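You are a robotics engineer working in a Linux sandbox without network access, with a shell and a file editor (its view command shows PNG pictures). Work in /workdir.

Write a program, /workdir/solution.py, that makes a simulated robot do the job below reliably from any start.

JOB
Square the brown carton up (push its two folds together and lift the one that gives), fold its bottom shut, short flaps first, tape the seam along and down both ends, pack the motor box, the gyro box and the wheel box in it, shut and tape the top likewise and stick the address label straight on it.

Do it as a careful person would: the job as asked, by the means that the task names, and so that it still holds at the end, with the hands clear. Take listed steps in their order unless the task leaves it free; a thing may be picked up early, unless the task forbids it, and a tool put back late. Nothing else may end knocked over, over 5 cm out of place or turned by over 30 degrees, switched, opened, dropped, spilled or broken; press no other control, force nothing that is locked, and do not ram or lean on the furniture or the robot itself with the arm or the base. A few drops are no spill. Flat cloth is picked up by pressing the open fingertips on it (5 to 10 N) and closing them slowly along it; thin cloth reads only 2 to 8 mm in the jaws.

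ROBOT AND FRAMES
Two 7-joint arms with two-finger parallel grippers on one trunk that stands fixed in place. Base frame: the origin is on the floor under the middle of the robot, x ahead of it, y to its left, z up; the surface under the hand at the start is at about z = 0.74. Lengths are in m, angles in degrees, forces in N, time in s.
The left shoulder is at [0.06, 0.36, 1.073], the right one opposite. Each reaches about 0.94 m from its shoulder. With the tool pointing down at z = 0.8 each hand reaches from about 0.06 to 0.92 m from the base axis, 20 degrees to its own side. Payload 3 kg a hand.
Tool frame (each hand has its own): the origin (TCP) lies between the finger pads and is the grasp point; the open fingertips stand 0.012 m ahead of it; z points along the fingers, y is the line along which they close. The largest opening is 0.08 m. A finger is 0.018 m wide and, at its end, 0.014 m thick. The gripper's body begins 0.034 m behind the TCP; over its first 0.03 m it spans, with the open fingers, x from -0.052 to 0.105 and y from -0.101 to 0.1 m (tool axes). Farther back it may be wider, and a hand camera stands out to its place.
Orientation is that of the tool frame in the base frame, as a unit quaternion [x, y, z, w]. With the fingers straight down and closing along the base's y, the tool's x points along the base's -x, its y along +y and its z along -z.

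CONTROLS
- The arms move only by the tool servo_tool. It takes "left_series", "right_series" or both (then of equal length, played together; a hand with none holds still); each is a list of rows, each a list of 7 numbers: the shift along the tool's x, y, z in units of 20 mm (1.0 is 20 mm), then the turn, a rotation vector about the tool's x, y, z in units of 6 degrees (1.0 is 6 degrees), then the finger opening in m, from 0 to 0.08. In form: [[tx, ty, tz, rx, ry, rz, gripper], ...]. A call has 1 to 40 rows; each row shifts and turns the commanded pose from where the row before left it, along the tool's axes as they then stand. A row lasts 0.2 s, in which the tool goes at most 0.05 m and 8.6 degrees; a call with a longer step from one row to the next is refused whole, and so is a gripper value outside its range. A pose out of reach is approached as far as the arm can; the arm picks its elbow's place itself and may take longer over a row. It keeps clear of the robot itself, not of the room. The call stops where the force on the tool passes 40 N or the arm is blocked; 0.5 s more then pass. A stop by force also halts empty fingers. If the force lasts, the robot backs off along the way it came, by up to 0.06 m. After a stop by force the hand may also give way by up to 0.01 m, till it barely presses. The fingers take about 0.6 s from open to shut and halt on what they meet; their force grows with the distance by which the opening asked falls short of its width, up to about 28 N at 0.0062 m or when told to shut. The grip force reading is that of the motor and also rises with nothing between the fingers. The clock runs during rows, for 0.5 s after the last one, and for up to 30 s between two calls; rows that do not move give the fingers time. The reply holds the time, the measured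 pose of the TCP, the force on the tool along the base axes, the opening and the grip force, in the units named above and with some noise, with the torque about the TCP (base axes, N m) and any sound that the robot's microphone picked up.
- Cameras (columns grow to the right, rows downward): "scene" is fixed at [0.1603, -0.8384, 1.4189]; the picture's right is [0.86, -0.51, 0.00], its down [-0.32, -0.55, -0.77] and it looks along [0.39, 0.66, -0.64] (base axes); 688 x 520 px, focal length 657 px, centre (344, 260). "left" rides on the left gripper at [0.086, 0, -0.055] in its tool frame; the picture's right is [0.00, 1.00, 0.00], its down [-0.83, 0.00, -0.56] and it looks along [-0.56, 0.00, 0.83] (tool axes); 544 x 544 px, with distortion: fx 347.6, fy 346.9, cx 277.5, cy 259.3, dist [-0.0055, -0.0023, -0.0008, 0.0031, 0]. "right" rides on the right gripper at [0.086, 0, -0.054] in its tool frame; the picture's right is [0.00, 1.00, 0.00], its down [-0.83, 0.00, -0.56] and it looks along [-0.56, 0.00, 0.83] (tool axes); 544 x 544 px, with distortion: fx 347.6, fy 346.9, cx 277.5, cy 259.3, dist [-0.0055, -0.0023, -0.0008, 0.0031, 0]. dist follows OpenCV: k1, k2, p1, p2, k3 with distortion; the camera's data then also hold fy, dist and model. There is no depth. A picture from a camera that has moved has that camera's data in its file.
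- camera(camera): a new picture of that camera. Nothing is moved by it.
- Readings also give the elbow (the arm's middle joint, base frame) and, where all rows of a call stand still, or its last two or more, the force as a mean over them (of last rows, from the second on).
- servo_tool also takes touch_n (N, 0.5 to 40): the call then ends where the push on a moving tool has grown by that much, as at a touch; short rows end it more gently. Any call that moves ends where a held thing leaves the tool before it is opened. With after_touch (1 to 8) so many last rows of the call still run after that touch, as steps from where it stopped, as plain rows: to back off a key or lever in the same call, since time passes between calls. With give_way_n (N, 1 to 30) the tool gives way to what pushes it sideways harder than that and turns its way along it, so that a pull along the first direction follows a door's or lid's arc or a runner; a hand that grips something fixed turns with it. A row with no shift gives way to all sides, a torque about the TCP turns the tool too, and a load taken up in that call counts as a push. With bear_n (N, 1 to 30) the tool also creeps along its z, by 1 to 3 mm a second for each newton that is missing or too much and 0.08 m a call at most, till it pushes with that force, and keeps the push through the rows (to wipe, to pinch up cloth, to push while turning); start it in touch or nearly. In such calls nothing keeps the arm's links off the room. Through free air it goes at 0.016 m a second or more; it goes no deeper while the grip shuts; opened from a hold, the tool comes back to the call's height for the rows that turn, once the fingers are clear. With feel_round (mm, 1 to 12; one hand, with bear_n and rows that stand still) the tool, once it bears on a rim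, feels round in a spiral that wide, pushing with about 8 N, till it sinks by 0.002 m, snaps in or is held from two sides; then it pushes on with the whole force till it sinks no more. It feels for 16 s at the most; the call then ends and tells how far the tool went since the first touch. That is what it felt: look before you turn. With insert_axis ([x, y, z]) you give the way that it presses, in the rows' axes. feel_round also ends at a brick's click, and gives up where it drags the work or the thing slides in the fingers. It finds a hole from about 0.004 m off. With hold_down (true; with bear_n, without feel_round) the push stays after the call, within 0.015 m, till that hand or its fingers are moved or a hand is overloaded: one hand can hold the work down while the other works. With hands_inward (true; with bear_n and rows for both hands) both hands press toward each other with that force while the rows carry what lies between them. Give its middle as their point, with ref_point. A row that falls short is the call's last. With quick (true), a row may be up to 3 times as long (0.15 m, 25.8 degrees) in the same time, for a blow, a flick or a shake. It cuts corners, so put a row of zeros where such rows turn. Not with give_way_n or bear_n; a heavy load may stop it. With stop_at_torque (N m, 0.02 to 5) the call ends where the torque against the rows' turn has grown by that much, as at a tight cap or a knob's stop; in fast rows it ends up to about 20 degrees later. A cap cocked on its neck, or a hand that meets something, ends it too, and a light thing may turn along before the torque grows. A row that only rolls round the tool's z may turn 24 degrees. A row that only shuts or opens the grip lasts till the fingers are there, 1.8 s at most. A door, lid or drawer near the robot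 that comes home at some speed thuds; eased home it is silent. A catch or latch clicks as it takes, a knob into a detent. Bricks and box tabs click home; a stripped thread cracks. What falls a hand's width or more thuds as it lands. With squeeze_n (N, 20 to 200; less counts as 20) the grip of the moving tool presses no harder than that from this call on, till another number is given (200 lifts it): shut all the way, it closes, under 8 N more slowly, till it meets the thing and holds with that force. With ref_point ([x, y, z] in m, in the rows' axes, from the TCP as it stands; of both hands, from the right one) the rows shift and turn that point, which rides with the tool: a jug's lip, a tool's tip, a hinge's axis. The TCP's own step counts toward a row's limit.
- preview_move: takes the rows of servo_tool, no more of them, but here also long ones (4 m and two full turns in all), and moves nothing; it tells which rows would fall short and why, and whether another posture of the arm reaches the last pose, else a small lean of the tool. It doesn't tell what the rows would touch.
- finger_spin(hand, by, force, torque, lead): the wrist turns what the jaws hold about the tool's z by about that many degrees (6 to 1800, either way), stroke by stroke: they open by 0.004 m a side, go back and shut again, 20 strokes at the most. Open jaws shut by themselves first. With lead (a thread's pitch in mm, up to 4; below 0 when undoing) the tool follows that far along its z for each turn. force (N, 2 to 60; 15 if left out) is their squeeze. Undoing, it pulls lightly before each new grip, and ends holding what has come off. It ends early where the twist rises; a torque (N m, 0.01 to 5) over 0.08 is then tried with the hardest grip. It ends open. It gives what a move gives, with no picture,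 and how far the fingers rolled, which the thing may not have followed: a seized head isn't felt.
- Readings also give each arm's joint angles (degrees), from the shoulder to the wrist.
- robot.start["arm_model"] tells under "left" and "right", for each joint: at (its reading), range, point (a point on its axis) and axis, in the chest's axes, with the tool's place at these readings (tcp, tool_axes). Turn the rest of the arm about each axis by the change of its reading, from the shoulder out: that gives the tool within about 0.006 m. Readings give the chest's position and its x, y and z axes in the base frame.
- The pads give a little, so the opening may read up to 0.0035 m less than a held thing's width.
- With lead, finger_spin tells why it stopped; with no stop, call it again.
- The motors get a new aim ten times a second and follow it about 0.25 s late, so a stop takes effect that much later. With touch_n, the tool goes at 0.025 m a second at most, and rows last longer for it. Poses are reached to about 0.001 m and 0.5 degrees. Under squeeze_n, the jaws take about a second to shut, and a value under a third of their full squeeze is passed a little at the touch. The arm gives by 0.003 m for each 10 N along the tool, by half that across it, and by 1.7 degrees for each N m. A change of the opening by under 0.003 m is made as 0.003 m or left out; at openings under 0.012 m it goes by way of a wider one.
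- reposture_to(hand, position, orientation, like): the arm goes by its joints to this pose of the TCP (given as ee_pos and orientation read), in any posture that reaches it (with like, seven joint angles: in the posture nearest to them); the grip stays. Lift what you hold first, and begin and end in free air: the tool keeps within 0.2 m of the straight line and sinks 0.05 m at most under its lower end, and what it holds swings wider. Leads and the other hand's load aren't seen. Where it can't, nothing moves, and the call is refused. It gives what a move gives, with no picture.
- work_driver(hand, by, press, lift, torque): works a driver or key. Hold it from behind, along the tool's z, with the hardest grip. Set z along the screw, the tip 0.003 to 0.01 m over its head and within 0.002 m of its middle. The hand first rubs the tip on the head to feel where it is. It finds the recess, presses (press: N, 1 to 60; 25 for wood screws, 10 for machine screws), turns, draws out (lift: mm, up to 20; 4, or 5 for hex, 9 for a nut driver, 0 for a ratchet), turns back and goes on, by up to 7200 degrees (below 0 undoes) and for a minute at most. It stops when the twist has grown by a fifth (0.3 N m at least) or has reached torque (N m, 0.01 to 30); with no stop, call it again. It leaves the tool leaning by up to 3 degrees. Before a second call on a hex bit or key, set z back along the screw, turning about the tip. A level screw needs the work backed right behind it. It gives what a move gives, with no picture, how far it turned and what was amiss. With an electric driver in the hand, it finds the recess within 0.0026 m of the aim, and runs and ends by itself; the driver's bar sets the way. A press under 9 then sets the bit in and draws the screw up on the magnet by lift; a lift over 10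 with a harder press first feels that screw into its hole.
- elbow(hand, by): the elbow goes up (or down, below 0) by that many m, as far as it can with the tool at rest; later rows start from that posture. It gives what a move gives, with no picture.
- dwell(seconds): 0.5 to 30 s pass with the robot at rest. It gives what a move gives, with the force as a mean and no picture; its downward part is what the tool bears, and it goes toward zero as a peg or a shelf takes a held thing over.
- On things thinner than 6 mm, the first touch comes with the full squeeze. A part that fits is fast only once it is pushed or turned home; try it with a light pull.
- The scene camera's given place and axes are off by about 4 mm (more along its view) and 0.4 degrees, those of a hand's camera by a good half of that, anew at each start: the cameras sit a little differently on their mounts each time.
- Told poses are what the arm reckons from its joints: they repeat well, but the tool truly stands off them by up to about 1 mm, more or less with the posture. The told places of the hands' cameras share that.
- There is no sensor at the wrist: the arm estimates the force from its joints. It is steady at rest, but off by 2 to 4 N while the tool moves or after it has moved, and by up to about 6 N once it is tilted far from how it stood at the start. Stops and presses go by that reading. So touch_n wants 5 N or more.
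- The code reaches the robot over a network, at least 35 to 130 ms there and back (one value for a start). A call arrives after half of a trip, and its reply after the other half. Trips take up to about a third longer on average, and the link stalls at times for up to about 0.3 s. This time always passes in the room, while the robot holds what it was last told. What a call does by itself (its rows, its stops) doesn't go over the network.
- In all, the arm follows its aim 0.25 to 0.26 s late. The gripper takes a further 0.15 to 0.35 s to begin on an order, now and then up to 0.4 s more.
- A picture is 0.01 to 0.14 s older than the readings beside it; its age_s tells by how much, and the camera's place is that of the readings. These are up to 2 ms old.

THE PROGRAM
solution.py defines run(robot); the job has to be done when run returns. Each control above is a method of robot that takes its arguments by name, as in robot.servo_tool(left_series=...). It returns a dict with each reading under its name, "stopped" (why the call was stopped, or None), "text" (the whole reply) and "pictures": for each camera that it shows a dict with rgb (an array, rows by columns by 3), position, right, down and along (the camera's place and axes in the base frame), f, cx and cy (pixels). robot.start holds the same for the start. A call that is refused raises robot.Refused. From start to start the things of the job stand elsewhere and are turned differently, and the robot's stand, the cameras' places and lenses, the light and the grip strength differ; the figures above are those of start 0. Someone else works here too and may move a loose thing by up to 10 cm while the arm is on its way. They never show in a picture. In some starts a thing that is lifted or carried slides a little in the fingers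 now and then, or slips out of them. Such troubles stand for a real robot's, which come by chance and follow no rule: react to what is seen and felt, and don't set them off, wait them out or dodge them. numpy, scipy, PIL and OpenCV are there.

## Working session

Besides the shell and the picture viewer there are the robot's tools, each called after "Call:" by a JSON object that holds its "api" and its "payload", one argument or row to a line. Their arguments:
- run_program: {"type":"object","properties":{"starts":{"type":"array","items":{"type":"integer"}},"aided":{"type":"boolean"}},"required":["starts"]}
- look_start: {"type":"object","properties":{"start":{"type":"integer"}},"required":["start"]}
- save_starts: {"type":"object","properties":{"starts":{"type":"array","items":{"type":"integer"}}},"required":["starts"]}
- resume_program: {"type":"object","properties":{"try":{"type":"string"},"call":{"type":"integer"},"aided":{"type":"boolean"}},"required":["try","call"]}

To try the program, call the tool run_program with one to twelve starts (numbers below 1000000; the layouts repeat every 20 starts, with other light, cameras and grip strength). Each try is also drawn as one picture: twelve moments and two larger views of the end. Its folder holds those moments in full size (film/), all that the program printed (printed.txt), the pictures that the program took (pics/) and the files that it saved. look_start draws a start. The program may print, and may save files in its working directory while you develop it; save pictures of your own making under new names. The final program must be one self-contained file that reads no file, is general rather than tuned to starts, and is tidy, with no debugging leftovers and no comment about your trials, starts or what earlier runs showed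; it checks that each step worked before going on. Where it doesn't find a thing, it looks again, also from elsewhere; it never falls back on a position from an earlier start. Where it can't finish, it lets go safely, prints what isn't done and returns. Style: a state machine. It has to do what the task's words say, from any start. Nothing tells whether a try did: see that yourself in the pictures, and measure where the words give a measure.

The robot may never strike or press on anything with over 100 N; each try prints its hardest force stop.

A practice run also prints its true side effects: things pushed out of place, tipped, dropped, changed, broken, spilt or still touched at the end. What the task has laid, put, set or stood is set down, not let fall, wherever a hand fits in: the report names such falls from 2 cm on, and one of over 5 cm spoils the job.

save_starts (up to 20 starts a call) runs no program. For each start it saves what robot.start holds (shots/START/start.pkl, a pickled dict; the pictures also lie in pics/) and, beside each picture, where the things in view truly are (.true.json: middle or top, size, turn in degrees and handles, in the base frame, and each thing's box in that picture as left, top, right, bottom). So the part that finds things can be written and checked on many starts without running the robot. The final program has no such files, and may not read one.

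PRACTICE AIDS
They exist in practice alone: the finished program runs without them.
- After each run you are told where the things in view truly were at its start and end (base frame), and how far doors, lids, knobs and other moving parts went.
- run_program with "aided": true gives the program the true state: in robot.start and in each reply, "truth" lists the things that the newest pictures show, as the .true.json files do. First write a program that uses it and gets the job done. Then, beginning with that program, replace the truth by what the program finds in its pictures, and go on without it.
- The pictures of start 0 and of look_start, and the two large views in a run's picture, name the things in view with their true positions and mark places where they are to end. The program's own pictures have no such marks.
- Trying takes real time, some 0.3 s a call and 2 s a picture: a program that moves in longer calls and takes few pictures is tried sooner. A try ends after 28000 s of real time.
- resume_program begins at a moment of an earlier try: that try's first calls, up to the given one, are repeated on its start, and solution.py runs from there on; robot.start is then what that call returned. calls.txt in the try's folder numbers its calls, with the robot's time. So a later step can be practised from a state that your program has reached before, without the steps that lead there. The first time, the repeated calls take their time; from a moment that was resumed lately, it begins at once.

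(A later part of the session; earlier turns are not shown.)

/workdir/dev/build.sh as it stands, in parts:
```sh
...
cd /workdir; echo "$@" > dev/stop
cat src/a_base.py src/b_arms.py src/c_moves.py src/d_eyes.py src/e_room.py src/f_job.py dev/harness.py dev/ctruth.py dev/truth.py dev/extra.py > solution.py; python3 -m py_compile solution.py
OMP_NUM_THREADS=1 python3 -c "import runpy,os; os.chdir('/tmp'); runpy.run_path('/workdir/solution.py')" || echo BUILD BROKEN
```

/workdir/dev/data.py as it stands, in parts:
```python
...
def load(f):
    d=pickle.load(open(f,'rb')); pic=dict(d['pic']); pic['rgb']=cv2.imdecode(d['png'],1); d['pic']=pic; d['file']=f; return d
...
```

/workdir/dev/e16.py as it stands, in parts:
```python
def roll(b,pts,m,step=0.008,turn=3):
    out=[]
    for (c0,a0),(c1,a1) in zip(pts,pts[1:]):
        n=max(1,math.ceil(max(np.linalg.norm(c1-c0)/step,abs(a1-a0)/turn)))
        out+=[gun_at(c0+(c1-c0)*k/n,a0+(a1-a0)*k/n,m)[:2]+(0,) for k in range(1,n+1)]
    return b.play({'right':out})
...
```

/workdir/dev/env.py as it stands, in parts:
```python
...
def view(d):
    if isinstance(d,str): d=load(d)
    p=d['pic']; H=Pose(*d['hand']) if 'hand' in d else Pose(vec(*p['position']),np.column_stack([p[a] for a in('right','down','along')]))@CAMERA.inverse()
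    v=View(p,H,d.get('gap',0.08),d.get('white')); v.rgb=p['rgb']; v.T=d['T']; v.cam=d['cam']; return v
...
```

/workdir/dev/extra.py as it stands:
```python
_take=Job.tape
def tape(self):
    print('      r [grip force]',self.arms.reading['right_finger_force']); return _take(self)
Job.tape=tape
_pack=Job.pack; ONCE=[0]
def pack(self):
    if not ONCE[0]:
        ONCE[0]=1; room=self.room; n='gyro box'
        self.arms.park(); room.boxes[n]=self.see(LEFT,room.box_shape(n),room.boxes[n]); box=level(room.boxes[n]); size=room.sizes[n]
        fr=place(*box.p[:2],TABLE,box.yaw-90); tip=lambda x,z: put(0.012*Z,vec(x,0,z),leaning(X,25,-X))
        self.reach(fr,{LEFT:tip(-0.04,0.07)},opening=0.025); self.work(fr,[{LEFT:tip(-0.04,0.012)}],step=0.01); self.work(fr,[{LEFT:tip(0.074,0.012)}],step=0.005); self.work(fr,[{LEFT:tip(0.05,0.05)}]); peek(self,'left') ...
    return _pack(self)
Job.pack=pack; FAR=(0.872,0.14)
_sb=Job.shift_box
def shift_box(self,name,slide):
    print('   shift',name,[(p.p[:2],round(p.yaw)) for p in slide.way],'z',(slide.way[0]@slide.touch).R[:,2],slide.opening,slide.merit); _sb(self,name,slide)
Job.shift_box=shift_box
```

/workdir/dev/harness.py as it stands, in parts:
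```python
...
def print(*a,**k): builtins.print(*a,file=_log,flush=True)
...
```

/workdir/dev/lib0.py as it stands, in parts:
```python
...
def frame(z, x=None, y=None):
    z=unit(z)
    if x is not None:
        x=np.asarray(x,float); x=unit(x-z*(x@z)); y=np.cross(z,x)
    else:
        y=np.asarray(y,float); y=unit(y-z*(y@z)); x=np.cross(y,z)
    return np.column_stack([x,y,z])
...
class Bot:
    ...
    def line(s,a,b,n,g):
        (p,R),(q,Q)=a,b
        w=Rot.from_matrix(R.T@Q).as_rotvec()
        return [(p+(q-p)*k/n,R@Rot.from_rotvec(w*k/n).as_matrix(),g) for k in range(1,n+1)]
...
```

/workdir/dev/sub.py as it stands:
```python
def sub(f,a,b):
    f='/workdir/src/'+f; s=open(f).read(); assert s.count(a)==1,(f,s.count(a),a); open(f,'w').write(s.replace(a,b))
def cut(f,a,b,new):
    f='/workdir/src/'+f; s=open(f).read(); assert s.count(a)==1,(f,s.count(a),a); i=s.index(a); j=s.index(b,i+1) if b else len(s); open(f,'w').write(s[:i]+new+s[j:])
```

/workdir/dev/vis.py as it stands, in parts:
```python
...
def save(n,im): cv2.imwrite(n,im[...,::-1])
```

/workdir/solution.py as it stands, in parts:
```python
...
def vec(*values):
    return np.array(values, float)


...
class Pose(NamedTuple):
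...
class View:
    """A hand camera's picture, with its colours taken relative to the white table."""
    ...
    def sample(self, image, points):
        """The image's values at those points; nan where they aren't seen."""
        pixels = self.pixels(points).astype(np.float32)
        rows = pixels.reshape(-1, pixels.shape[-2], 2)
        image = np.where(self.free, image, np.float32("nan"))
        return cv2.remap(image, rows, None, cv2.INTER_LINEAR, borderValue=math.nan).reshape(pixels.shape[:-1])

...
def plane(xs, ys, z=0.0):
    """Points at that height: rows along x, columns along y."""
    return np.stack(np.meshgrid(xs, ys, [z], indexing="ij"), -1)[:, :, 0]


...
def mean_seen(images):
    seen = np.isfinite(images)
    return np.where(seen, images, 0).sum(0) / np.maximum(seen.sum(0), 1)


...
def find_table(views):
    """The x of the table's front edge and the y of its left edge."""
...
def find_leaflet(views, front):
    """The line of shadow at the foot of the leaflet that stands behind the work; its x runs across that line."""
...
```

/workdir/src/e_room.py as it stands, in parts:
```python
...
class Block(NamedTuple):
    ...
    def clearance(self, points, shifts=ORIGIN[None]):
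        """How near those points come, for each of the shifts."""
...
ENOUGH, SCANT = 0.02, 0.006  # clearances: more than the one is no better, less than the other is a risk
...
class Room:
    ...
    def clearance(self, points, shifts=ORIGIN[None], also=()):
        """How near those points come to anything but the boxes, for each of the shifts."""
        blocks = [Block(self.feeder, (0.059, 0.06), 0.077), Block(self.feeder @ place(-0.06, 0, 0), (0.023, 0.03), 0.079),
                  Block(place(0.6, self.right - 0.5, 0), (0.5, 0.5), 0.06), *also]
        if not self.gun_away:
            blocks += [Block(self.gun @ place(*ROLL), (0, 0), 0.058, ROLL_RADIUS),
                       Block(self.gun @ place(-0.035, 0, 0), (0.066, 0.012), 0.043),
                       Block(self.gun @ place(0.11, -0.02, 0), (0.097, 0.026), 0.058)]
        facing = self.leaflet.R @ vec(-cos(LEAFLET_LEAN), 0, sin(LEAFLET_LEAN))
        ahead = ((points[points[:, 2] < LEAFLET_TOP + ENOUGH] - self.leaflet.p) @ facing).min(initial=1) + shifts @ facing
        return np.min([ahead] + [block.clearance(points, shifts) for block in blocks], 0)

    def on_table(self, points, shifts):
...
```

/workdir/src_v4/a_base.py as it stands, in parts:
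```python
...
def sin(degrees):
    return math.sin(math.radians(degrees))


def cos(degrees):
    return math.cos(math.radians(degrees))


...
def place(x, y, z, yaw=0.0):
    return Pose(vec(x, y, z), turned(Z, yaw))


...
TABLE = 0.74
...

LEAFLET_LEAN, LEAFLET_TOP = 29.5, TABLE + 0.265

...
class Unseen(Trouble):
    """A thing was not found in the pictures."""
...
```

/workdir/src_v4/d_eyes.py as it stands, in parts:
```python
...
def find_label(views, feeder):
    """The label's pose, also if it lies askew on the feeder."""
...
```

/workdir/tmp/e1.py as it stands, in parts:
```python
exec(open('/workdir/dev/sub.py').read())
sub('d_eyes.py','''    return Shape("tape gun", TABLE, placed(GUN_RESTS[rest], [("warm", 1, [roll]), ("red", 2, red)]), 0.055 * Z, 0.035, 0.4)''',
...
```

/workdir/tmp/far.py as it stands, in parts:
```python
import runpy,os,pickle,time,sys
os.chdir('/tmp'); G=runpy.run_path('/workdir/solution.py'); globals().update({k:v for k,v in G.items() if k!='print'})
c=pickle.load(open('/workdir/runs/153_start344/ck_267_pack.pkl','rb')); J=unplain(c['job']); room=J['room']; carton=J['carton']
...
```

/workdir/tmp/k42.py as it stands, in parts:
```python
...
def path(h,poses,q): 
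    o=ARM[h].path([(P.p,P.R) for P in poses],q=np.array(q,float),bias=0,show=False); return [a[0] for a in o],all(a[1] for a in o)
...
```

```bash
cd /workdir; sed -n 300,335p src/d_eyes.py; ls shots | head -40; python3 - <<'P'
import json,glob
for s in range(20):
    f=glob.glob(f'shots/{s}/pics/*scene*.true.json')
    if not f: print(s,'none'); continue
    t=json.load(open(f[0]))
    if s==0: print(json.dumps(t)[:1500])
P
```

```text
        if rise.max() < 1:
            raise Unseen("table's edge")
        return values[rise.argmax()]

    image = lambda xs, ys: mean_seen(mosaic(views, lambda view: (view.votes("white") + 1) / 2, xs, ys, TABLE))
    xs, ys = np.arange(0.2, 0.55, 0.003), np.arange(0.38, 0, -0.003)
    front = edge(xs, np.percentile(image(xs, np.arange(-0.45, 0.1, 0.01)), 80, axis=1))
    return front, edge(ys, np.percentile(image(front + np.arange(0.01, 0.15, 0.005), ys), 70, axis=0))


def find_leaflet(views, front):
    """The line of shadow at the foot of the leaflet that stands behind the work; its x runs across that line."""
    xs, ys = np.arange(0.36, 0.6, 0.002), np.arange(-0.12, 0.12, 0.008)
    frames, strength = [place(front, -0.2, TABLE, yaw) for yaw in np.arange(-14, 14.1, 0.7)], []
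    for frame in frames:
        bright = np.array([view.sample(view.bright, frame(plane(xs, ys))) for view in views])
        beside = np.minimum(np.roll(bright, 9, 1), np.roll(bright, -3, 1))
        strength.append(np.median(mean_seen(np.clip(beside - bright, 0, 0.2) * (beside > -0.5)), 1))
    strength = np.array(strength)[:, 9:-3]
    strong = np.flatnonzero(strength.max(0) > max(0.03, 0.6 * strength.max()))
    if not strong.size:
        raise Unseen("leaflet")
    nearest = strength[:, :strong[0] + 6]
    row, column = np.unravel_index(nearest.argmax(), nearest.shape)
    return frames[row] @ place(xs[9 + column], 0, 0)


def find_label(views, feeder):
    """The label's pose, also if it lies askew on the feeder."""
    def model(x, y, yaw, *label):
        return placed(place(x, y, FEEDER.height, yaw), feeder_layers(label_pose(*label)))

    def label_pose(along, across, skew):
        return place(along, across, 0, skew) @ LABEL_ON_FEEDER

    guesses = [(*feeder.p[:2], feeder.yaw - skew * share, 0, 0, skew) for skew in range(-48, 49, 8) for share in (0, 0.5, 1)]
0
1
10
11
12
13
14
15
16
17
18
19
2
3
4
5
6
7
8
9
{"time_s": 0.0, "things": [{"name": "brown carton", "centre": [0.479, -0.247, 0.742], "size": [0.19, 0.089, 0.004], "yaw": -110.0, "tilt": 0, "foot_top_z": [0.74, 0.743]}, {"name": "motor box", "centre": [0.318, -0.075, 0.758], "size": [0.068, 0.048, 0.036], "yaw": 129.0, "tilt": 0, "foot_top_z": [0.74, 0.776], "box": [149, 264, 208, 311]}, {"name": "brown carton inside", "top": [0.443, -0.234, 0.811], "size": [0.178, 0.123], "yaw": -110.0}, {"name": "gyro box", "centre": [0.344, 0.023, 0.753], "size": [0.06, 0.042, 0.026], "yaw": 149.0, "tilt": 0, "foot_top_z": [0.74, 0.766], "box": [153, 236, 197, 264]}, {"name": "wheel box", "centre": [0.497, -0.043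, 0.755], "size": [0.086, 0.045, 0.03], "yaw": 80.0, "tilt": 0, "foot_top_z": [0.74, 0.77], "box": [257, 218, 297, 267]}, {"name": "address label", "centre": [0.575, -0.051, 0.815], "size": [0.06, 0.09, 0.0], "yaw": -88.0, "tilt": 0, "foot_top_z": [0.814, 0.816], "box": [287, 183, 353, 218]}, {"name": "label feeder", "centre": [0.613, -0.05, 0.777], "size": [0.12, 0.118, 0.075], "yaw": -88.0, "tilt": 0, "foot_top_z": [0.74, 0.815], "box": [294, 173, 388, 256]}, {"name": "brown carton back wall", "centre": [0.432, -0.374, 0.75], "moves": "turns", "axis": [-0.94, 0.34, 0.0], "pivot": [0.4, -0.463, 0.748], "now": 178.0, "shut_open": [90.0, 0.0], "box": [299, 338, 396, 466]}, {"name": "brown carton back top flap", "centre": [0.507, -0.401, 0.75], "handles": [[0.531, -0.41, 0.75]], "moves": "turns", "axis": [0.34, 0.94, 0.0], "pivot"
```

```bash
cd /workdir; ls runs/152_start344 runs/152_start344/pics | head -30; sed -n 1,80p src/a_base.py | head -100
```

```text
runs/152_start344:
calls.txt
film
film.png
pics
printed.txt
solution.py

runs/152_start344/pics:
000_left.json
000_left.png
000_right.json
000_right.png
000_scene.json
000_scene.png
003_left.json
003_left.png
005_right.json
005_right.png
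009_left.json
009_left.png
011_right.json
011_right.png
017_left.json
017_left.png
026_left.json
026_left.png
031_right.json
031_right.png
035_right.json
"""Square, shut, tape, pack, close and label a carton with two arms."""

import math
import re
from collections import Counter
from contextlib import contextmanager, suppress
from functools import partial
from typing import NamedTuple

import cv2
import numpy as np
from scipy.optimize import least_squares, minimize
from scipy.spatial.transform import Rotation

# ---------------------------------------------------------------- geometry

X, Y, Z = np.eye(3)
ORIGIN = np.zeros(3)


def vec(*values):
    return np.array(values, float)


def unit(v):
    return v / np.linalg.norm(v)


def sin(degrees):
    return math.sin(math.radians(degrees))


def cos(degrees):
    return math.cos(math.radians(degrees))


def wrap(degrees, period=360):
    """The equal angle nearest to zero."""
    return (degrees + period / 2) % period - period / 2


def heading(v):
    return math.degrees(math.atan2(v[1], v[0]))


def ramp(value, low, high):
    """0 at low, 1 at high."""
    return np.clip((value - low) / (high - low), 0, 1)


def span(start, stop, step):
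    """Values after start, up to stop, at most step apart."""
    count = max(1, math.ceil(abs(stop - start) / step - 1e-9))
    return np.linspace(start, stop, count + 1)[1:]


def turned(axis, degrees):
    return cv2.Rodrigues(axis * math.radians(degrees))[0]


def axes(z, x):
    """The orientation with that z axis and its x axis nearest to x."""
    z = unit(z)
    x = unit(x - z * (x @ z))
    return np.column_stack([x, np.cross(z, x), z])


class Pose(NamedTuple):
    p: np.ndarray
    R: np.ndarray

    def __call__(self, points):
        return self.p + np.asarray(points) @ self.R.T

    def __matmul__(self, other):
        return Pose(self(other.p), self.R @ other.R)

    def inverse(self):
        return Pose(-self.p @ self.R, self.R.T)
```

```bash
cd /workdir; python3 - <<'P'
from PIL import Image
fs=['000_scene','003_left','005_right','009_left','011_right']
ims=[Image.open(f'runs/152_start344/pics/{f}.png').convert('RGB').resize((500,500)) for f in fs]
m=Image.new('RGB',(1500,1000))
for i,im in enumerate(ims): m.paste(im,(500*(i%3),500*(i//3)))
m.save('tmp/m.png')
P
python3 - <<'P'
import json,glob
for s in range(20):
    f=glob.glob(f'/workdir/shots/{s}/pics/*.true.json')
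    th={}
    for g in f:
        for t in json.load(open(g))['things']: th[t['name']]=t
    l=[t for n,t in th.items() if 'leaflet' in n or 'sheet' in n or 'instruct' in n]
    print(s,[(t['name'],t.get('centre'),t.get('size'),t.get('yaw')) for t in l], 'boxes', [(n[:4],th[n]['centre'][:2]) for n in ('motor box','gyro box','wheel box') if n in th])
P
```

```text
0 [] boxes [('moto', [0.318, -0.075]), ('gyro', [0.344, 0.023]), ('whee', [0.497, -0.043])]
1 [] boxes [('moto', [0.328, -0.058]), ('gyro', [0.294, 0.057]), ('whee', [0.472, -0.012])]
2 [] boxes [('moto', [0.446, 0.088]), ('gyro', [0.455, 0.21]), ('whee', [0.644, 0.141])]
3 [] boxes [('moto', [0.349, -0.014]), ('gyro', [0.351, 0.104]), ('whee', [0.46, 0.069])]
4 [] boxes [('moto', [0.533, 0.113]), ('gyro', [0.774, 0.15]), ('whee', [0.549, -0.043])]
5 [('carton leaflet', [0.918, -0.16, 0.873], [0.42, 0.193, 0.265], -90.0)] boxes [('moto', [0.421, 0.07]), ('gyro', [0.385, 0.201]), ('whee', [0.554, 0.21])]
6 [] boxes [('moto', [0.377, 0.095]), ('gyro', [0.496, 0.084]), ('whee', [0.512, 0.195])]
7 [] boxes [('moto', [0.399, 0.09]), ('gyro', [0.395, 0.19]), ('whee', [0.516, 0.189])]
8 [] boxes [('moto', [0.57, -0.021]), ('gyro', [0.449, 0.086]), ('whee', [0.548, 0.073])]
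9 [('carton leaflet', [0.809, -0.067, 0.873], [0.42, 0.193, 0.265], -90.0)] boxes [('moto', [0.33, 0.179]), ('gyro', [0.378, 0.26]), ('whee', [0.455, 0.127])]
10 [('carton leaflet', [0.779, -0.232, 0.873], [0.42, 0.193, 0.265], -90.0)] boxes [('moto', [0.33, -0.038]), ('gyro', [0.334, 0.056]), ('whee', [0.422, 0.136])]
11 [] boxes [('moto', [0.583, -0.055]), ('gyro', [0.323, 0.13]), ('whee', [0.467, 0.164])]
12 [('carton leaflet', [0.875, -0.258, 0.873], [0.42, 0.193, 0.265], -91.0)] boxes [('moto', [0.374, 0.034]), ('gyro', [0.375, 0.146]), ('whee', [0.479, 0.035])]
13 [] boxes [('moto', [0.322, -0.079]), ('gyro', [0.306, 0.072]), ('whee', [0.467, 0.066])]
14 [('carton leaflet', [0.79, -0.147, 0.873], [0.42, 0.193, 0.265], -86.0)] boxes [('moto', [0.435, 0.248]), ('gyro', [0.34, 0.238]), ('whee', [0.358, 0.141])]
15 [('carton leaflet', [0.786, -0.199, 0.873], [0.42, 0.193, 0.265], -81.0)] boxes [('moto', [0.341, 0.057]), ('gyro', [0.36, 0.184]), ('whee', [0.457, 0.165])]
16 [] boxes [('moto', [0.39, 0.089]), ('gyro', [0.466, 0.177]), ('whee', [0.505, 0.01])]
17 [] boxes [('moto', [0.391, -0.056]), ('gyro', [0.469, 0.01]), ('whee', [0.56, 0.103])]
18 [] boxes [('moto', [0.344, 0.009]), ('gyro', [0.353, -0.082]), ('whee', [0.433, 0.055])]
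19 [] boxes [('moto', [0.37, 0.043]), ('gyro', [0.385, 0.213]), ('whee', [0.511, 0.178])]
```

View /workdir/tmp/m.png

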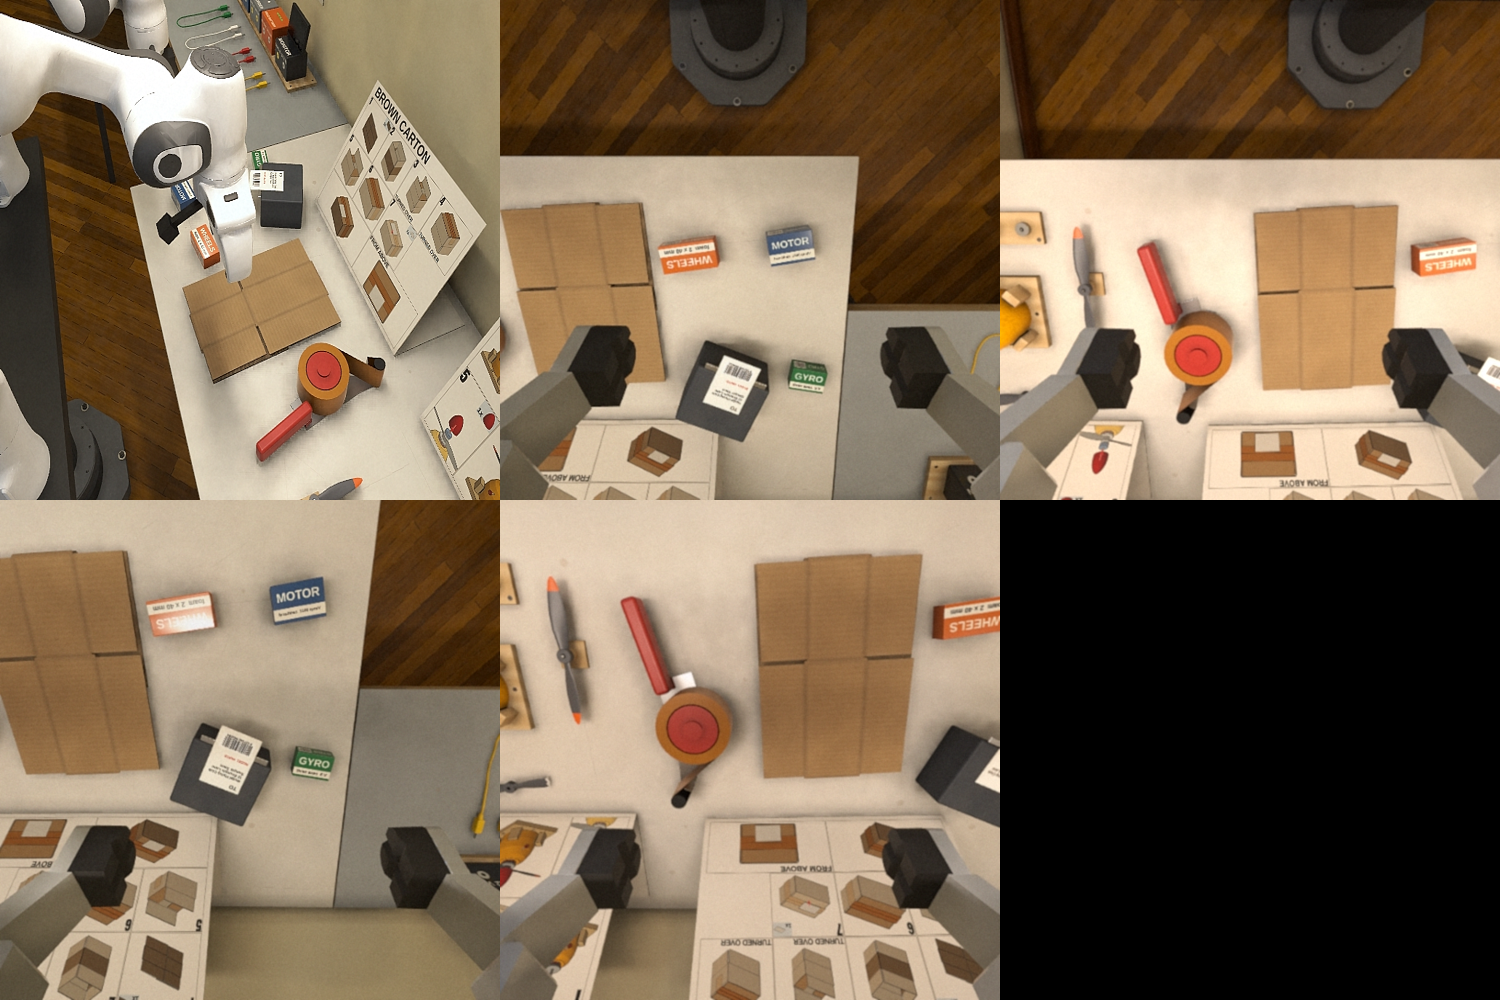

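```bash
cd /workdir; cat dev/data.py | head -50; echo ------; head -40 dev/vis.py; ls tmp/*.py | tr '\n' ' '; ls runs | awk -F_ '{print $1}' | uniq -c | tail -25
```

```text
import pickle,cv2,numpy as np
def load(f):
    d=pickle.load(open(f,'rb')); pic=dict(d['pic']); pic['rgb']=cv2.imdecode(d['png'],1); d['pic']=pic; d['file']=f; return d
def sheet(ims,cols,scale=1.0,out='/workdir/tmp/m.png',names=None):
    ims=[cv2.resize(np.ascontiguousarray(i[...,::-1]) if i.ndim==3 else cv2.cvtColor(i,cv2.COLOR_GRAY2BGR),None,fx=scale,fy=scale,interpolation=cv2.INTER_AREA if scale<1 else cv2.INTER_CUBIC) for i in ims]
    h=max(i.shape[0] for i in ims); w=max(i.shape[1] for i in ims); cols=min(cols,len(ims)); g=np.zeros((-(-len(ims)//cols)*h,cols*w,3),np.uint8)
    for k,i in enumerate(ims):
        if names: cv2.putText(i,str(names[k]),(4,14),0,0.45,(0,255,255),1)
        g[k//cols*h:k//cols*h+i.shape[0],k%cols*w:k%cols*w+i.shape[1]]=i
    cv2.imwrite(out,g)
------
import json,cv2,numpy as np
def load(path):
    path=path[:-4] if path.endswith('.png') else path
    c=json.load(open(path+'.json'))
    c={k:(np.array(v) if isinstance(v,list) else v) for k,v in c.items()}
    c['rgb']=cv2.imread(path+'.png')[...,::-1].copy()
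    return c
def KD(c):
    return np.array([[c['f'],0,c['cx']],[0,c.get('fy',c['f']),c['cy']],[0,0,1.]]), np.array(c.get('dist',np.zeros(5)),float)
def axes(c): return np.array([c['right'],c['down'],c['along']],float)
def project(c,P):
    P=np.asarray(P,float); q=(P.reshape(-1,3)-c['position'])@axes(c).T
    K,D=KD(c); x=q[:,0]/q[:,2]; y=q[:,1]/q[:,2]; r2=np.minimum(x*x+y*y,4); k=1+D[0]*r2+D[1]*r2*r2+D[4]*r2**3
    xd=x*k+2*D[2]*x*y+D[3]*(r2+2*x*x); yd=y*k+D[2]*(r2+2*y*y)+2*D[3]*x*y
    return np.stack([K[0,0]*xd+K[0,2],K[1,1]*yd+K[1,2]],-1).reshape(P.shape[:-1]+(2,))
def ray(c,uv):
    K,D=KD(c); n=cv2.undistortPoints(np.asarray(uv,float).reshape(-1,1,2),K,D).reshape(-1,2)
    d=np.c_[n,np.ones(len(n))]@axes(c); return d/np.linalg.norm(d,axis=1,keepdims=True)
def onz(c,uv,z):
    d=ray(c,uv); return c['position']+d*((z-c['position'][2])/d[:,2:])
def tri(obs):
    A=np.zeros((3,3)); b=np.zeros(3)
    for c,uv in obs:
        d=ray(c,uv)[0]; M=np.eye(3)-np.outer(d,d); A+=M; b+=M@c['position']
    return np.linalg.solve(A,b)
def ortho(c,o,ex,ey,nx,ny,res):
    u,v=np.meshgrid(np.arange(nx),np.arange(ny))
    P=np.asarray(o)+u[...,None]*res*np.asarray(ex)+v[...,None]*res*np.asarray(ey)
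    uv=project(c,P).astype(np.float32)
    return cv2.remap(c['rgb'],uv[...,0],uv[...,1],cv2.INTER_CUBIC)
def grid(im,res,o2,step=0.02,sx=1,sy=-1):
    im=im.copy(); h,w=im.shape[:2]
    for k in range(-100,100):
        x=k*step; u=int(round((x-o2[0])/res*sx))
        if 0<=u<w: cv2.line(im,(u,0),(u,h),(0,200,255),1); cv2.putText(im,'%.2f'%x,(u+1,10),0,0.35,(255,255,0),1)
        v=int(round((x-o2[1])/res*sy))
        if 0<=v<h: cv2.line(im,(0,v),(w,v),(0,200,255),1); cv2.putText(im,'%.2f'%x,(0,v-1),0,0.35,(255,255,0),1)
    return im
def save(n,im): cv2.imwrite(n,im[...,::-1])
tmp/a.py tmp/c1.py tmp/crop.py tmp/cs.py tmp/depth.py tmp/depth2.py tmp/e.py tmp/e1.py tmp/ed.py tmp/f1.py tmp/f2.py tmp/f3.py tmp/f4.py tmp/f5.py tmp/f6.py tmp/f_job_keep.py tmp/far.py tmp/g.py tmp/g1.py tmp/g2.py tmp/g3.py tmp/g4.py tmp/h.py tmp/handleaf.py tmp/k1.py tmp/k10.py tmp/k11.py tmp/k12.py tmp/k13.py tmp/k2.py tmp/k20.py tmp/k21.py tmp/k22.py tmp/k3.py tmp/k30.py tmp/k31.py tmp/k32.py tmp/k33.py tmp/k4.py tmp/k40.py tmp/k41.py tmp/k42.py tmp/k5.py tmp/k6.py tmp/k7.py tmp/k8.py tmp/k9.py tmp/lab.py tmp/lab2.py tmp/m1.py tmp/m2.py tmp/m3.py tmp/map.py tmp/new.py tmp/p1.py tmp/p2.py tmp/plan.py tmp/plan2.py tmp/plow.py tmp/reach.py tmp/rooms.py tmp/t.py tmp/t1.py tmp/t2.py tmp/t5.py tmp/tp.py tmp/v1.py tmp/v2.py tmp/v3.py tmp/vb.py tmp/vb2.py tmp/wb.py       1 134
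     10 135
     10 136
     12 137
     12 138
      1 139
      1 140
     12 141
     12 142
      8 143
      1 144
      6 145
      4 146
     12 147
      1 148
      1 149
      1 150
      1 151
     10 152
      1 153
      1 154
      1 155
      1 156
      1 157
      1 158
```

```bash
cd /workdir; sed -n 1,135p src/d_eyes.py
```

```text
# ---------------------------------------------------------------- seeing

def bridged(image, reach):
    """The image with its gaps filled, where they are at most twice that many pixels wide in some direction."""
    filled = []
    for angle in range(0, 180, 30):
        line, way = np.zeros((2 * reach + 1,) * 2, np.uint8), np.round(reach * vec(cos(angle), sin(angle))).astype(int)
        cv2.line(line, (reach - way).tolist(), (reach + way).tolist(), 1)
        filled.append(cv2.morphologyEx(image, cv2.MORPH_CLOSE, line | line[::-1, ::-1]))
    return np.max(filled, 0)


# How well a pixel's redness, yellowness and brightness suit a colour.
COLOURS = {
    "card": lambda r, y, b: (ramp(r, 0.04, 0.11) * ramp(y, 0.07, 0.15) * ramp(r, 0.5, 0.42)
                             * np.maximum(ramp(y, 0.52, 0.44), ramp(b, -0.8, -0.65))),
    "red": lambda r, y, b: ramp(r - np.maximum(y, 0), 0.15, 0.3),
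    "warm": lambda r, y, b: ramp(r, 0.15, 0.3),
    "motor box": lambda r, y, b: ramp(-r - y, 0.15, 0.27) * ramp(y, 0.03, -0.03),
    "gyro box": lambda r, y, b: (np.maximum(ramp(y - r, 0.12, 0.28), ramp(b, -0.1, 0.05) * ramp(y - r, 0.02, 0.06))
                                 * ramp(r, -0.03, -0.09)),
    "wheel box": lambda r, y, b: (np.maximum(ramp(r, 0.42, 0.5), ramp(r - y / 2, 0.09, 0.15))
                                  * ramp(y, -0.02, 0.03) * ramp(r + b, -0.9, -0.7)),
    "dark": lambda r, y, b: ramp(b, -0.4, -0.6) * ramp(np.abs(r + 0.04), 0.16, 0.1) * ramp(np.abs(y + 0.05), 0.2, 0.13),
    "white": lambda r, y, b: ramp(b, -0.55, -0.35) * ramp(np.hypot(r, y), 0.2, 0.1),
}


def table_tones(tones, rgb):
    """The redness, yellowness and brightness of the white table."""
    red, yellow, bright = tones
    pale = (np.abs(red - 0.05) < 0.14) & (np.abs(yellow - 0.1) < 0.17) & (bright > np.percentile(bright, 97) - 0.5)
    white = pale & (np.max(rgb, 2) < 250)
    if white.sum() < 2000:
        white = bright >= np.percentile(bright, 90)
    return np.array([np.median(red[white]), np.median(yellow[white]), np.median(bright[pale | white])], np.float32)


class View:
    """A hand camera's picture, with its colours taken relative to the white table."""

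    def __init__(self, picture, hand, opening, white=None):
        self.hand = hand
        self.eye = Pose(vec(*picture["position"]), np.column_stack([picture[axis] for axis in ("right", "down", "along")]))
        self.focal, self.centre = vec(picture["f"], picture.get("fy", picture["f"])), vec(picture["cx"], picture["cy"])
        self.dist = vec(*picture.get("dist", [0] * 5))
        light = np.log(cv2.GaussianBlur(np.asarray(picture["rgb"], np.float32), (0, 0), 0.8) + 8)
        tones = np.stack([light[..., 0] - light[..., 1], light[..., 1] - light[..., 2], light[..., 1]])
        self.white = table_tones(tones, picture["rgb"]) if white is None else white
        self.red, self.yellow, self.bright = tones - self.white[:, None, None]
        self.free = np.ones(self.bright.shape, np.uint8)
        finger = corners((-0.013, opening / 2 - 0.003, -0.034), (0.014, opening / 2 + 0.03, 0.016))
        for part in (finger, finger * vec(1, -1, 1), corners((-0.02, -0.1, -0.04), (0.023, 0.1, -0.033))):
            self.hide(hand(part))
        self.maps = {}

    def hide(self, part):
        """Leaves out what lies behind that convex part."""
        cv2.fillConvexPoly(self.free, cv2.convexHull(self.pixels(part).astype(np.int32)), 0)

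    def without_floor(self, front, left):
        """Leaves out what is seen past the table's front and left edges."""
        pixels = np.dstack(np.meshgrid(*map(np.arange, self.free.shape[::-1])))
        rays = np.insert((pixels - self.centre) / self.focal, 2, 1, axis=2) @ self.eye.R.T
        points = self.eye.p + rays * (TABLE - self.eye.p[2]) / np.minimum(rays[..., 2:], -0.01)
        self.free[(points[..., 0] < front) | (points[..., 1] > left)] = 0
        return self

    def correct(self, mount_error):
        self.eye = Pose(self.eye(mount_error), self.eye.R)
        return self

    def votes(self, colour):
        """1 where that colour shows, -1 where it doesn't, 0 behind the fingers."""
        if colour not in self.maps:
            match = COLOURS[colour](self.red, self.yellow, self.bright).astype(np.float32)
            if colour in BOXES:
                glare = ramp(self.bright, 0.15, 0.3)
                match = np.maximum(bridged(match, int(5.5 / (self.eye.p[2] - TABLE))), glare / 2)
            self.maps[colour] = (2 * match - 1) * self.free
        return self.maps[colour]

    def pixels(self, points):
        local = (points - self.eye.p) @ self.eye.R
        xy = local[..., :2] / np.maximum(local[..., 2:], 0.01)
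        k1, k2, p1, p2, _ = self.dist
        r2 = np.minimum((xy ** 2).sum(-1, keepdims=True), 2)
        tangential = vec(p2, p1)
        distorted = xy * (1 + k1 * r2 + k2 * r2 ** 2 + 2 * (xy @ tangential)[..., None]) + r2 * tangential
        return distorted * self.focal + self.centre

    def sample(self, image, points):
        """The image's values at those points; nan where they aren't seen."""
        pixels = self.pixels(points).astype(np.float32)
        rows = pixels.reshape(-1, pixels.shape[-2], 2)
        image = np.where(self.free, image, np.float32("nan"))
        return cv2.remap(image, rows, None, cv2.INTER_LINEAR, borderValue=math.nan).reshape(pixels.shape[:-1])

    def count(self, colour, parts):
        """The sum of the votes within the outline of those convex parts, and the outline's area."""
        outlines = [self.pixels(part) for part in parts]
        points, size = np.vstack(outlines), self.free.shape[::-1]
        low, high = (np.clip(corner, 0, size).astype(int) for corner in (points.min(0), points.max(0) + 2))
        if (high <= low).any():
            return 0.0, 0
        mask = np.zeros((high - low)[::-1], np.uint8)
        for outline in outlines:
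            cv2.fillConvexPoly(mask, cv2.convexHull((16 * (outline - low)).astype(np.int32)), 1, shift=4)
        area = cv2.countNonZero(mask)
        return cv2.mean(self.votes(colour)[low[1]:high[1], low[0]:high[0]], mask)[0] * area, area

    def shows(self, colour, part):
        votes, area = self.count(colour, [part])
        return votes > 0.1 * area


PADS = np.array([[0.002, -0.0445, 0.0004], [0.002, 0.0445, 0.0004]])  # the middles of the dark pads, with the jaws wide open


def find_mount_error(views):
    """How far a camera sits from its told place, in its own axes, by where its views show the pads."""
    view, brightest = views[0], np.max([view.bright for view in views], 0)
    pads, seen = view.hand(PADS), []
    for corner in np.maximum(view.pixels(pads).astype(int) - 75, 0):
        window = brightest[corner[1]:corner[1] + 150, corner[0]:corner[0] + 150]
        dark = cv2.morphologyEx((window < np.percentile(window, 8) + 0.5).astype(np.uint8), cv2.MORPH_OPEN, np.ones((7, 7)))
        _, _, stats, middles = cv2.connectedComponentsWithStats(dark)
        seen.append(corner + middles[1 + stats[1:, cv2.CC_STAT_AREA].argmax()])
    error = least_squares(lambda shift: (view.pixels(pads - view.eye.R @ shift) - seen).ravel(), ORIGIN, x_scale=0.001).x
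    return error if np.linalg.norm(error) < 0.012 else ORIGIN


def plane(xs, ys, z=0.0):
    """Points at that height: rows along x, columns along y."""
```

```bash
cd /workdir; cat runs/152_start344/pics/003_left.json | head -c 1200; echo; head -30 tmp/rooms.py; head -30 tmp/handleaf.py; sed -n 135,150p src/d_eyes.py
```

```text
{"position": [0.3976, 0.0594, 1.2368], "right": [0.0004, 1.0, 0.001], "down": [0.9692, -0.0006, 0.2462], "along": [0.2462, 0.0009, -0.9692], "f": 347.6, "cx": 277.5, "cy": 259.3, "fy": 346.9, "dist": [-0.0055, -0.0023, -0.0008, 0.0031, 0], "model": "radial", "age_s": 0.029}
exec(open('/workdir/dev/env.py').read())
R={}
for s in range(20):
    V=[v for v in views(s)]
    front,left=find_table(V); flat=find_flat(V)
    R[s]=dict(flat=tuple(flat),front=front,left=left,leaf=tuple(find_leaflet(V,front)),gun=tuple(find(V,GUN,WORK_X,(-0.7,-0.2))),feeder=tuple(find(V,FEEDER,WORK_X,(-0.25,0.35))),boxes={n:tuple(find(V,box_shape(n),WORK_X,(-0.3,0.35))) for n in BOXES})
    T=truth(s); print(s,len(V),'%.3f %.3f %.3f'%(front,left,R[s]['leaf'][0][0]),*[perr(Pose(*R[s]['boxes'][n]),place(*T[n]['centre'],T[n]['yaw']),180)+' |' for n in BOXES])
pickle.dump(R,open('/workdir/tmp/rooms.pkl','wb'))
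exec(open('/workdir/dev/env.py').read())
for run in sorted(glob.glob('/workdir/runs/100_start*')):
    out=''
    for f in sorted(glob.glob(run+'/ck_*_tape.pkl')):
        if 'check' in f: continue
        J=unplain(pickle.load(open(f,'rb'))['job']); rm,C=J['room'],J['carton']
        facing=rm.leaflet.R@vec(-cos(36),0,sin(36))
        out+=' | %s C %.3f %.3f %.0f foot %.3f %.0f:'%(J['end'],*C.p[:2],C.yaw,rm.leaflet.p[0],rm.leaflet.yaw)
        for x,lean in((LENGTH+0.0315,15),(LENGTH+0.025,15),(LENGTH+0.025,5)):
            G=C@gun_at(x,LID-TAIL,lean); P=(G@GUN_GRIP)(hand_points(0.022)); P=P[P[:,2]<1.01]
            R=G(np.vstack([ROLL + circle(ROLL_RADIUS) + side * 0.029 * Z for side in (-1, 1)]))
            out+=' %.0f/%.0f'%(1e3*((P-rm.leaflet.p)@facing).min(initial=1),1e3*((R-rm.leaflet.p)@facing).min())
    print(run[-2:],out)
    """Points at that height: rows along x, columns along y."""
    return np.stack(np.meshgrid(xs, ys, [z], indexing="ij"), -1)[:, :, 0]


def mosaic(views, image, xs, ys, z):
    """Each view's image on a level plane."""
    return np.array([view.sample(image(view), plane(xs, ys, z)) for view in views])


def mean_seen(images):
    seen = np.isfinite(images)
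    return np.where(seen, images, 0).sum(0) / np.maximum(seen.sum(0), 1)


def spots(views, colour, z, radius, xs, ys, count=3):
    """Where, within those ranges, most of a disc at that height has the colour."""
```

```bash
cd /workdir; cat > tmp/leafend.py <<'P'
import runpy,os,glob,json,cv2,sys
os.chdir('/tmp'); G=runpy.run_path('/workdir/solution.py'); globals().update({k:v for k,v in G.items() if k!='print'})
def views(run):
    V=[]; wh={}
    for f in sorted(glob.glob(run+'/pics/*.json')):
        b=os.path.basename(f)
        if b.startswith('000') or 'true' in b: continue
        c=json.load(open(f)); c['rgb']=cv2.imread(f[:-5]+'.png')[...,::-1].copy()
        E=np.column_stack([c[a] for a in('right','down','along')])
        M=np.column_stack([vec(0,1,0),vec(-0.83,0,-0.56),vec(-0.56,0,0.83)])
        R=E@M.T; hand=Pose(vec(*c['position'])-R@vec(0.086,0,-0.055),R)
        h=b.split('_')[1]; v=View(c,hand,0.08,wh.get(h)); wh[h]=v.white; V.append(v)
        if len(V)==4: break
    return V
rows=[];ims=[]
for run in sorted(glob.glob('/workdir/runs/14[23]_start*')):
    V=views(run); front,left=find_table(V); L=find_leaflet(V,front)
    xs,ys=np.arange(-0.03,0.03,0.002),np.arange(-0.4,0.45,0.004)
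    bright=np.array([v.sample(v.bright,L(plane(xs,ys))) for v in V])
    beside=np.minimum(np.roll(bright,9,1),np.roll(bright,-3,1))
    S=mean_seen(np.clip(beside-bright,0,0.2)*(beside>-0.5))[12:19].max(0)
    rows.append((run,left,L,ys,S))
    im=np.nan_to_num(mean_seen(bright)); im=np.clip(200+250*im,0,255).astype(np.uint8)
    im=cv2.resize(np.vstack([im,np.tile(np.clip(S*1275,0,255).astype(np.uint8),(6,1))]),None,fx=6,fy=1.4,interpolation=cv2.INTER_NEAREST)
    cv2.putText(im,'%s L%.2f'%(int(run[-3:])%20,left),(2,14),0,0.5,0,1); u=int((left-L.p[1]+0.4)/0.004*6); cv2.line(im,(u,0),(u,60),0,1)
    ims.append(im)
cv2.imwrite('/workdir/tmp/m.png',np.vstack(ims))
P
OMP_NUM_THREADS=1 python3 tmp/leafend.py
```

```text
(no output)
```

View /workdir/tmp/m.png

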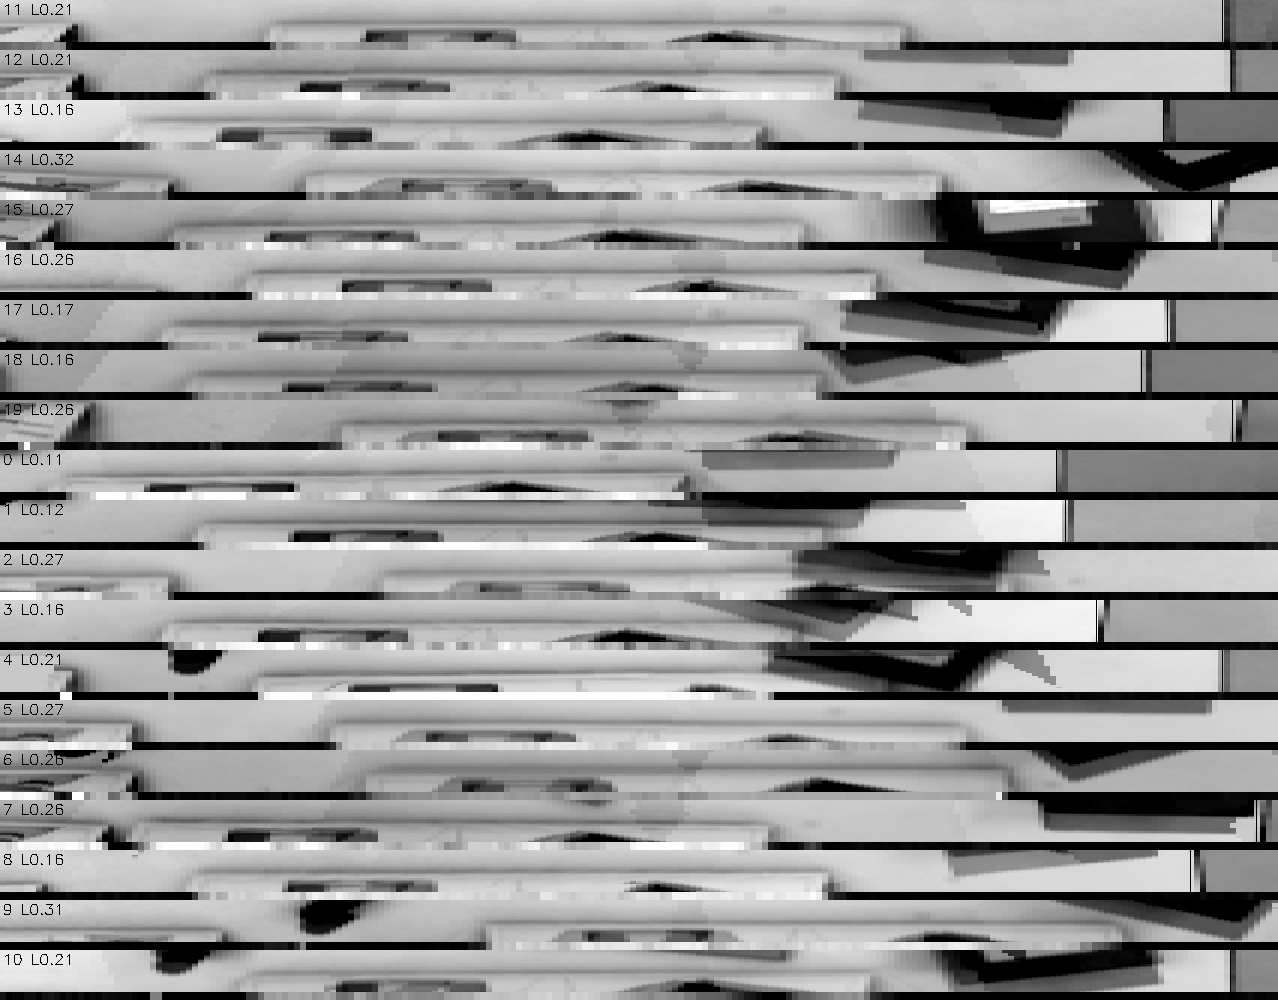

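```bash
cd /workdir; rm -rf src_v5a; cp -r src src_v5a; python3 - <<'P'
exec(open('/workdir/dev/sub.py').read())
cut('d_eyes.py','def find_leaflet(views, front):','def find_label(views, feeder):','''def find_leaflet(views, front):
    """The middle of the line of shadow at the foot of the leaflet behind the work; its x runs across that line."""
    def shadow(frame, xs, ys):
        bright = np.array([view.sample(view.bright, frame(plane(xs, ys))) for view in views])
        beside = np.minimum(np.roll(bright, 9, 1), np.roll(bright, -3, 1))
        return mean_seen(np.clip(beside - bright, 0, 0.2) * (beside > -0.5))[9:-3]

    xs, frames = np.arange(0.36, 0.6, 0.002), [place(front, -0.2, TABLE, yaw) for yaw in np.arange(-14, 14.1, 0.7)]
    strength = np.array([np.median(shadow(frame, xs, np.arange(-0.12, 0.12, 0.008)), 1) for frame in frames])
    strong = np.flatnonzero(strength.max(0) > max(0.03, 0.6 * strength.max()))
    if not strong.size:
        raise Unseen("leaflet")
    nearest = strength[:, :strong[0] + 6]
    row, column = np.unravel_index(nearest.argmax(), nearest.shape)
    foot, ys = frames[row] @ place(xs[9 + column], 0, 0), np.arange(0.4, -0.4, -0.005)
    shaded = shadow(foot, np.arange(-0.024, 0.013, 0.002), ys).max(0) > 0.4 * nearest.max()
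    covered = np.convolve(shaded, np.ones(round(LEAFLET_WIDTH / 0.005)), "same")
    return foot @ place(0, ys[np.argmax(covered >= covered.max() - 2)], 0)


''')
sub('a_base.py','LEAFLET_LEAN, LEAFLET_TOP = 29.5, TABLE + 0.265','LEAFLET_LEAN, LEAFLET_WIDTH, LEAFLET_TOP = 29.5, 0.42, TABLE + 0.265')
sub('e_room.py','''        facing = self.leaflet.R @ vec(-cos(LEAFLET_LEAN), 0, sin(LEAFLET_LEAN))
        ahead = ((points[points[:, 2] < LEAFLET_TOP + ENOUGH] - self.leaflet.p) @ facing).min(initial=1) + shifts @ facing
        return np.min([ahead] + [block.clearance(points, shifts) for block in blocks], 0)
''','''        return np.min([self.off_leaflet(points, shifts)] + [block.clearance(points, shifts) for block in blocks], 0)

    def off_leaflet(self, points, shifts):
        """How far those points stay before the leaning leaflet or to the left of it, for each of the shifts."""
        offsets = points[points[:, 2] < LEAFLET_TOP + ENOUGH] - self.leaflet.p
        ways = self.leaflet.R @ vec(-cos(LEAFLET_LEAN), 0, sin(LEAFLET_LEAN)), self.leaflet.R @ Y
        before, left = (offsets @ way + (shifts @ way)[:, None] for way in ways)
        return np.maximum(before, left - LEAFLET_WIDTH / 2 - ENOUGH).min(1, initial=1)
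''')
P
grep -n "def sub\|def cut" -A6 dev/sub.py | head -30; sed -n '/^def find_leaflet/,/^def find_label/p' src/d_eyes.py | tail -8
cp dev/extra.py dev/extra_far.py; bash dev/build.sh
cat > tmp/leafend2.py <<'P'
s=open('/workdir/tmp/leafend.py').read(); exec(s[:s.index('rows=[]')])
import collections
out=collections.defaultdict(list)
for run in sorted(glob.glob('/workdir/runs/14[1237]_start*')+glob.glob('/workdir/runs/152_start*')+glob.glob('/workdir/runs/13[5678]_start*')):
    try:
        V=views(run); front,left=find_table(V); L=find_leaflet(V,front)
    except Exception as e: print(run,e); continue
    out[int(run.split('start')[1])%20].append('%.3f,%.3f(%.3f)'%(*L.p[:2],left-L.p[1]))
for k in sorted(out): print(k,*out[k])
P
OMP_NUM_THREADS=1 python3 tmp/leafend2.py
```

```text
1:def sub(f,a,b):
2-    f='/workdir/src/'+f; s=open(f).read(); assert s.count(a)==1,(f,s.count(a),a); open(f,'w').write(s.replace(a,b))
3:def cut(f,a,b,new):
4-    f='/workdir/src/'+f; s=open(f).read(); assert s.count(a)==1,(f,s.count(a),a); i=s.index(a); j=s.index(b,i+1) if b else len(s); open(f,'w').write(s[:i]+new+s[j:])
    row, column = np.unravel_index(nearest.argmax(), nearest.shape)
    foot, ys = frames[row] @ place(xs[9 + column], 0, 0), np.arange(0.4, -0.4, -0.005)
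    shaded = shadow(foot, np.arange(-0.024, 0.013, 0.002), ys).max(0) > 0.4 * nearest.max()
    covered = np.convolve(shaded, np.ones(round(LEAFLET_WIDTH / 0.005)), "same")
    return foot @ place(0, ys[np.argmax(covered >= covered.max() - 2)], 0)


def find_label(views, feeder):
0 0.727,-0.328(0.444) 0.727,-0.333(0.449) 0.725,-0.328(0.444) 0.726,-0.334(0.444) 0.727,-0.333(0.449)
1 0.737,-0.249(0.365) 0.736,-0.245(0.361) 0.735,-0.244(0.360) 0.732,-0.244(0.360) 0.736,-0.250(0.366)
2 0.829,-0.147(0.413) 0.831,-0.142(0.402) 0.832,-0.141(0.404) 0.829,-0.142(0.408) 0.831,-0.152(0.421) 0.834,-0.142(0.408)
3 0.702,-0.237(0.404) 0.709,-0.236(0.403) 0.707,-0.242(0.406) 0.701,-0.237(0.401) 0.703,-0.241(0.408)
4 0.882,-0.214(0.429) 0.875,-0.213(0.428) 0.876,-0.215(0.430) 0.882,-0.213(0.428)
5 0.826,-0.156(0.416) 0.818,-0.150(0.419) 0.821,-0.154(0.420) 0.828,-0.150(0.416) 0.823,-0.151(0.414)
6 0.776,-0.130(0.396) 0.776,-0.130(0.393) 0.782,-0.135(0.395) 0.779,-0.135(0.398) 0.775,-0.130(0.396)
7 0.766,-0.263(0.526) 0.758,-0.263(0.526) 0.759,-0.268(0.528) 0.761,-0.263(0.526) 0.761,-0.268(0.534)
8 0.821,-0.279(0.446) 0.826,-0.284(0.445) 0.822,-0.279(0.440) 0.830,-0.284(0.448) 0.828,-0.284(0.445) 0.824,-0.284(0.448)
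9 0.710,-0.062(0.373) 0.711,-0.058(0.369) 0.710,-0.060(0.374) 0.712,-0.055(0.372)
10 0.680,-0.220(0.435) 0.682,-0.225(0.443) 0.689,-0.220(0.432) 0.682,-0.220(0.435) 0.684,-0.216(0.434)
11 0.724,-0.205(0.423) 0.719,-0.204(0.422) 0.718,-0.205(0.420) 0.722,-0.205(0.417)
12 0.778,-0.251(0.463) 0.785,-0.248(0.463) 0.785,-0.248(0.463) 0.782,-0.252(0.467) 0.778,-0.251(0.466) 0.777,-0.248(0.460)
13 0.711,-0.306(0.467) 0.710,-0.311(0.475) 0.710,-0.302(0.466) 0.709,-0.306(0.470)
14 0.694,-0.147(0.464) 0.690,-0.146(0.460) 0.693,-0.147(0.461) 0.693,-0.147(0.464) 0.695,-0.148(0.462)
15 0.691,-0.206(0.466) 0.688,-0.205(0.468) 0.682,-0.172(0.435) 0.686,-0.206(0.472) 0.689,-0.210(0.479)
16 0.751,-0.225(0.491) 0.752,-0.226(0.495) 0.749,-0.226(0.489) 0.753,-0.221(0.484) 0.750,-0.225(0.491)
17 0.811,-0.281(0.445) 0.811,-0.281(0.445) 0.815,-0.276(0.443) 0.814,-0.281(0.448) 0.817,-0.282(0.446)
18 0.785,-0.255(0.419) 0.788,-0.255(0.419) 0.788,-0.255(0.416) 0.787,-0.255(0.416)
19 0.770,-0.113(0.379) 0.769,-0.119(0.382) 0.769,-0.119(0.382) 0.768,-0.119(0.379) 0.768,-0.119(0.382)
```

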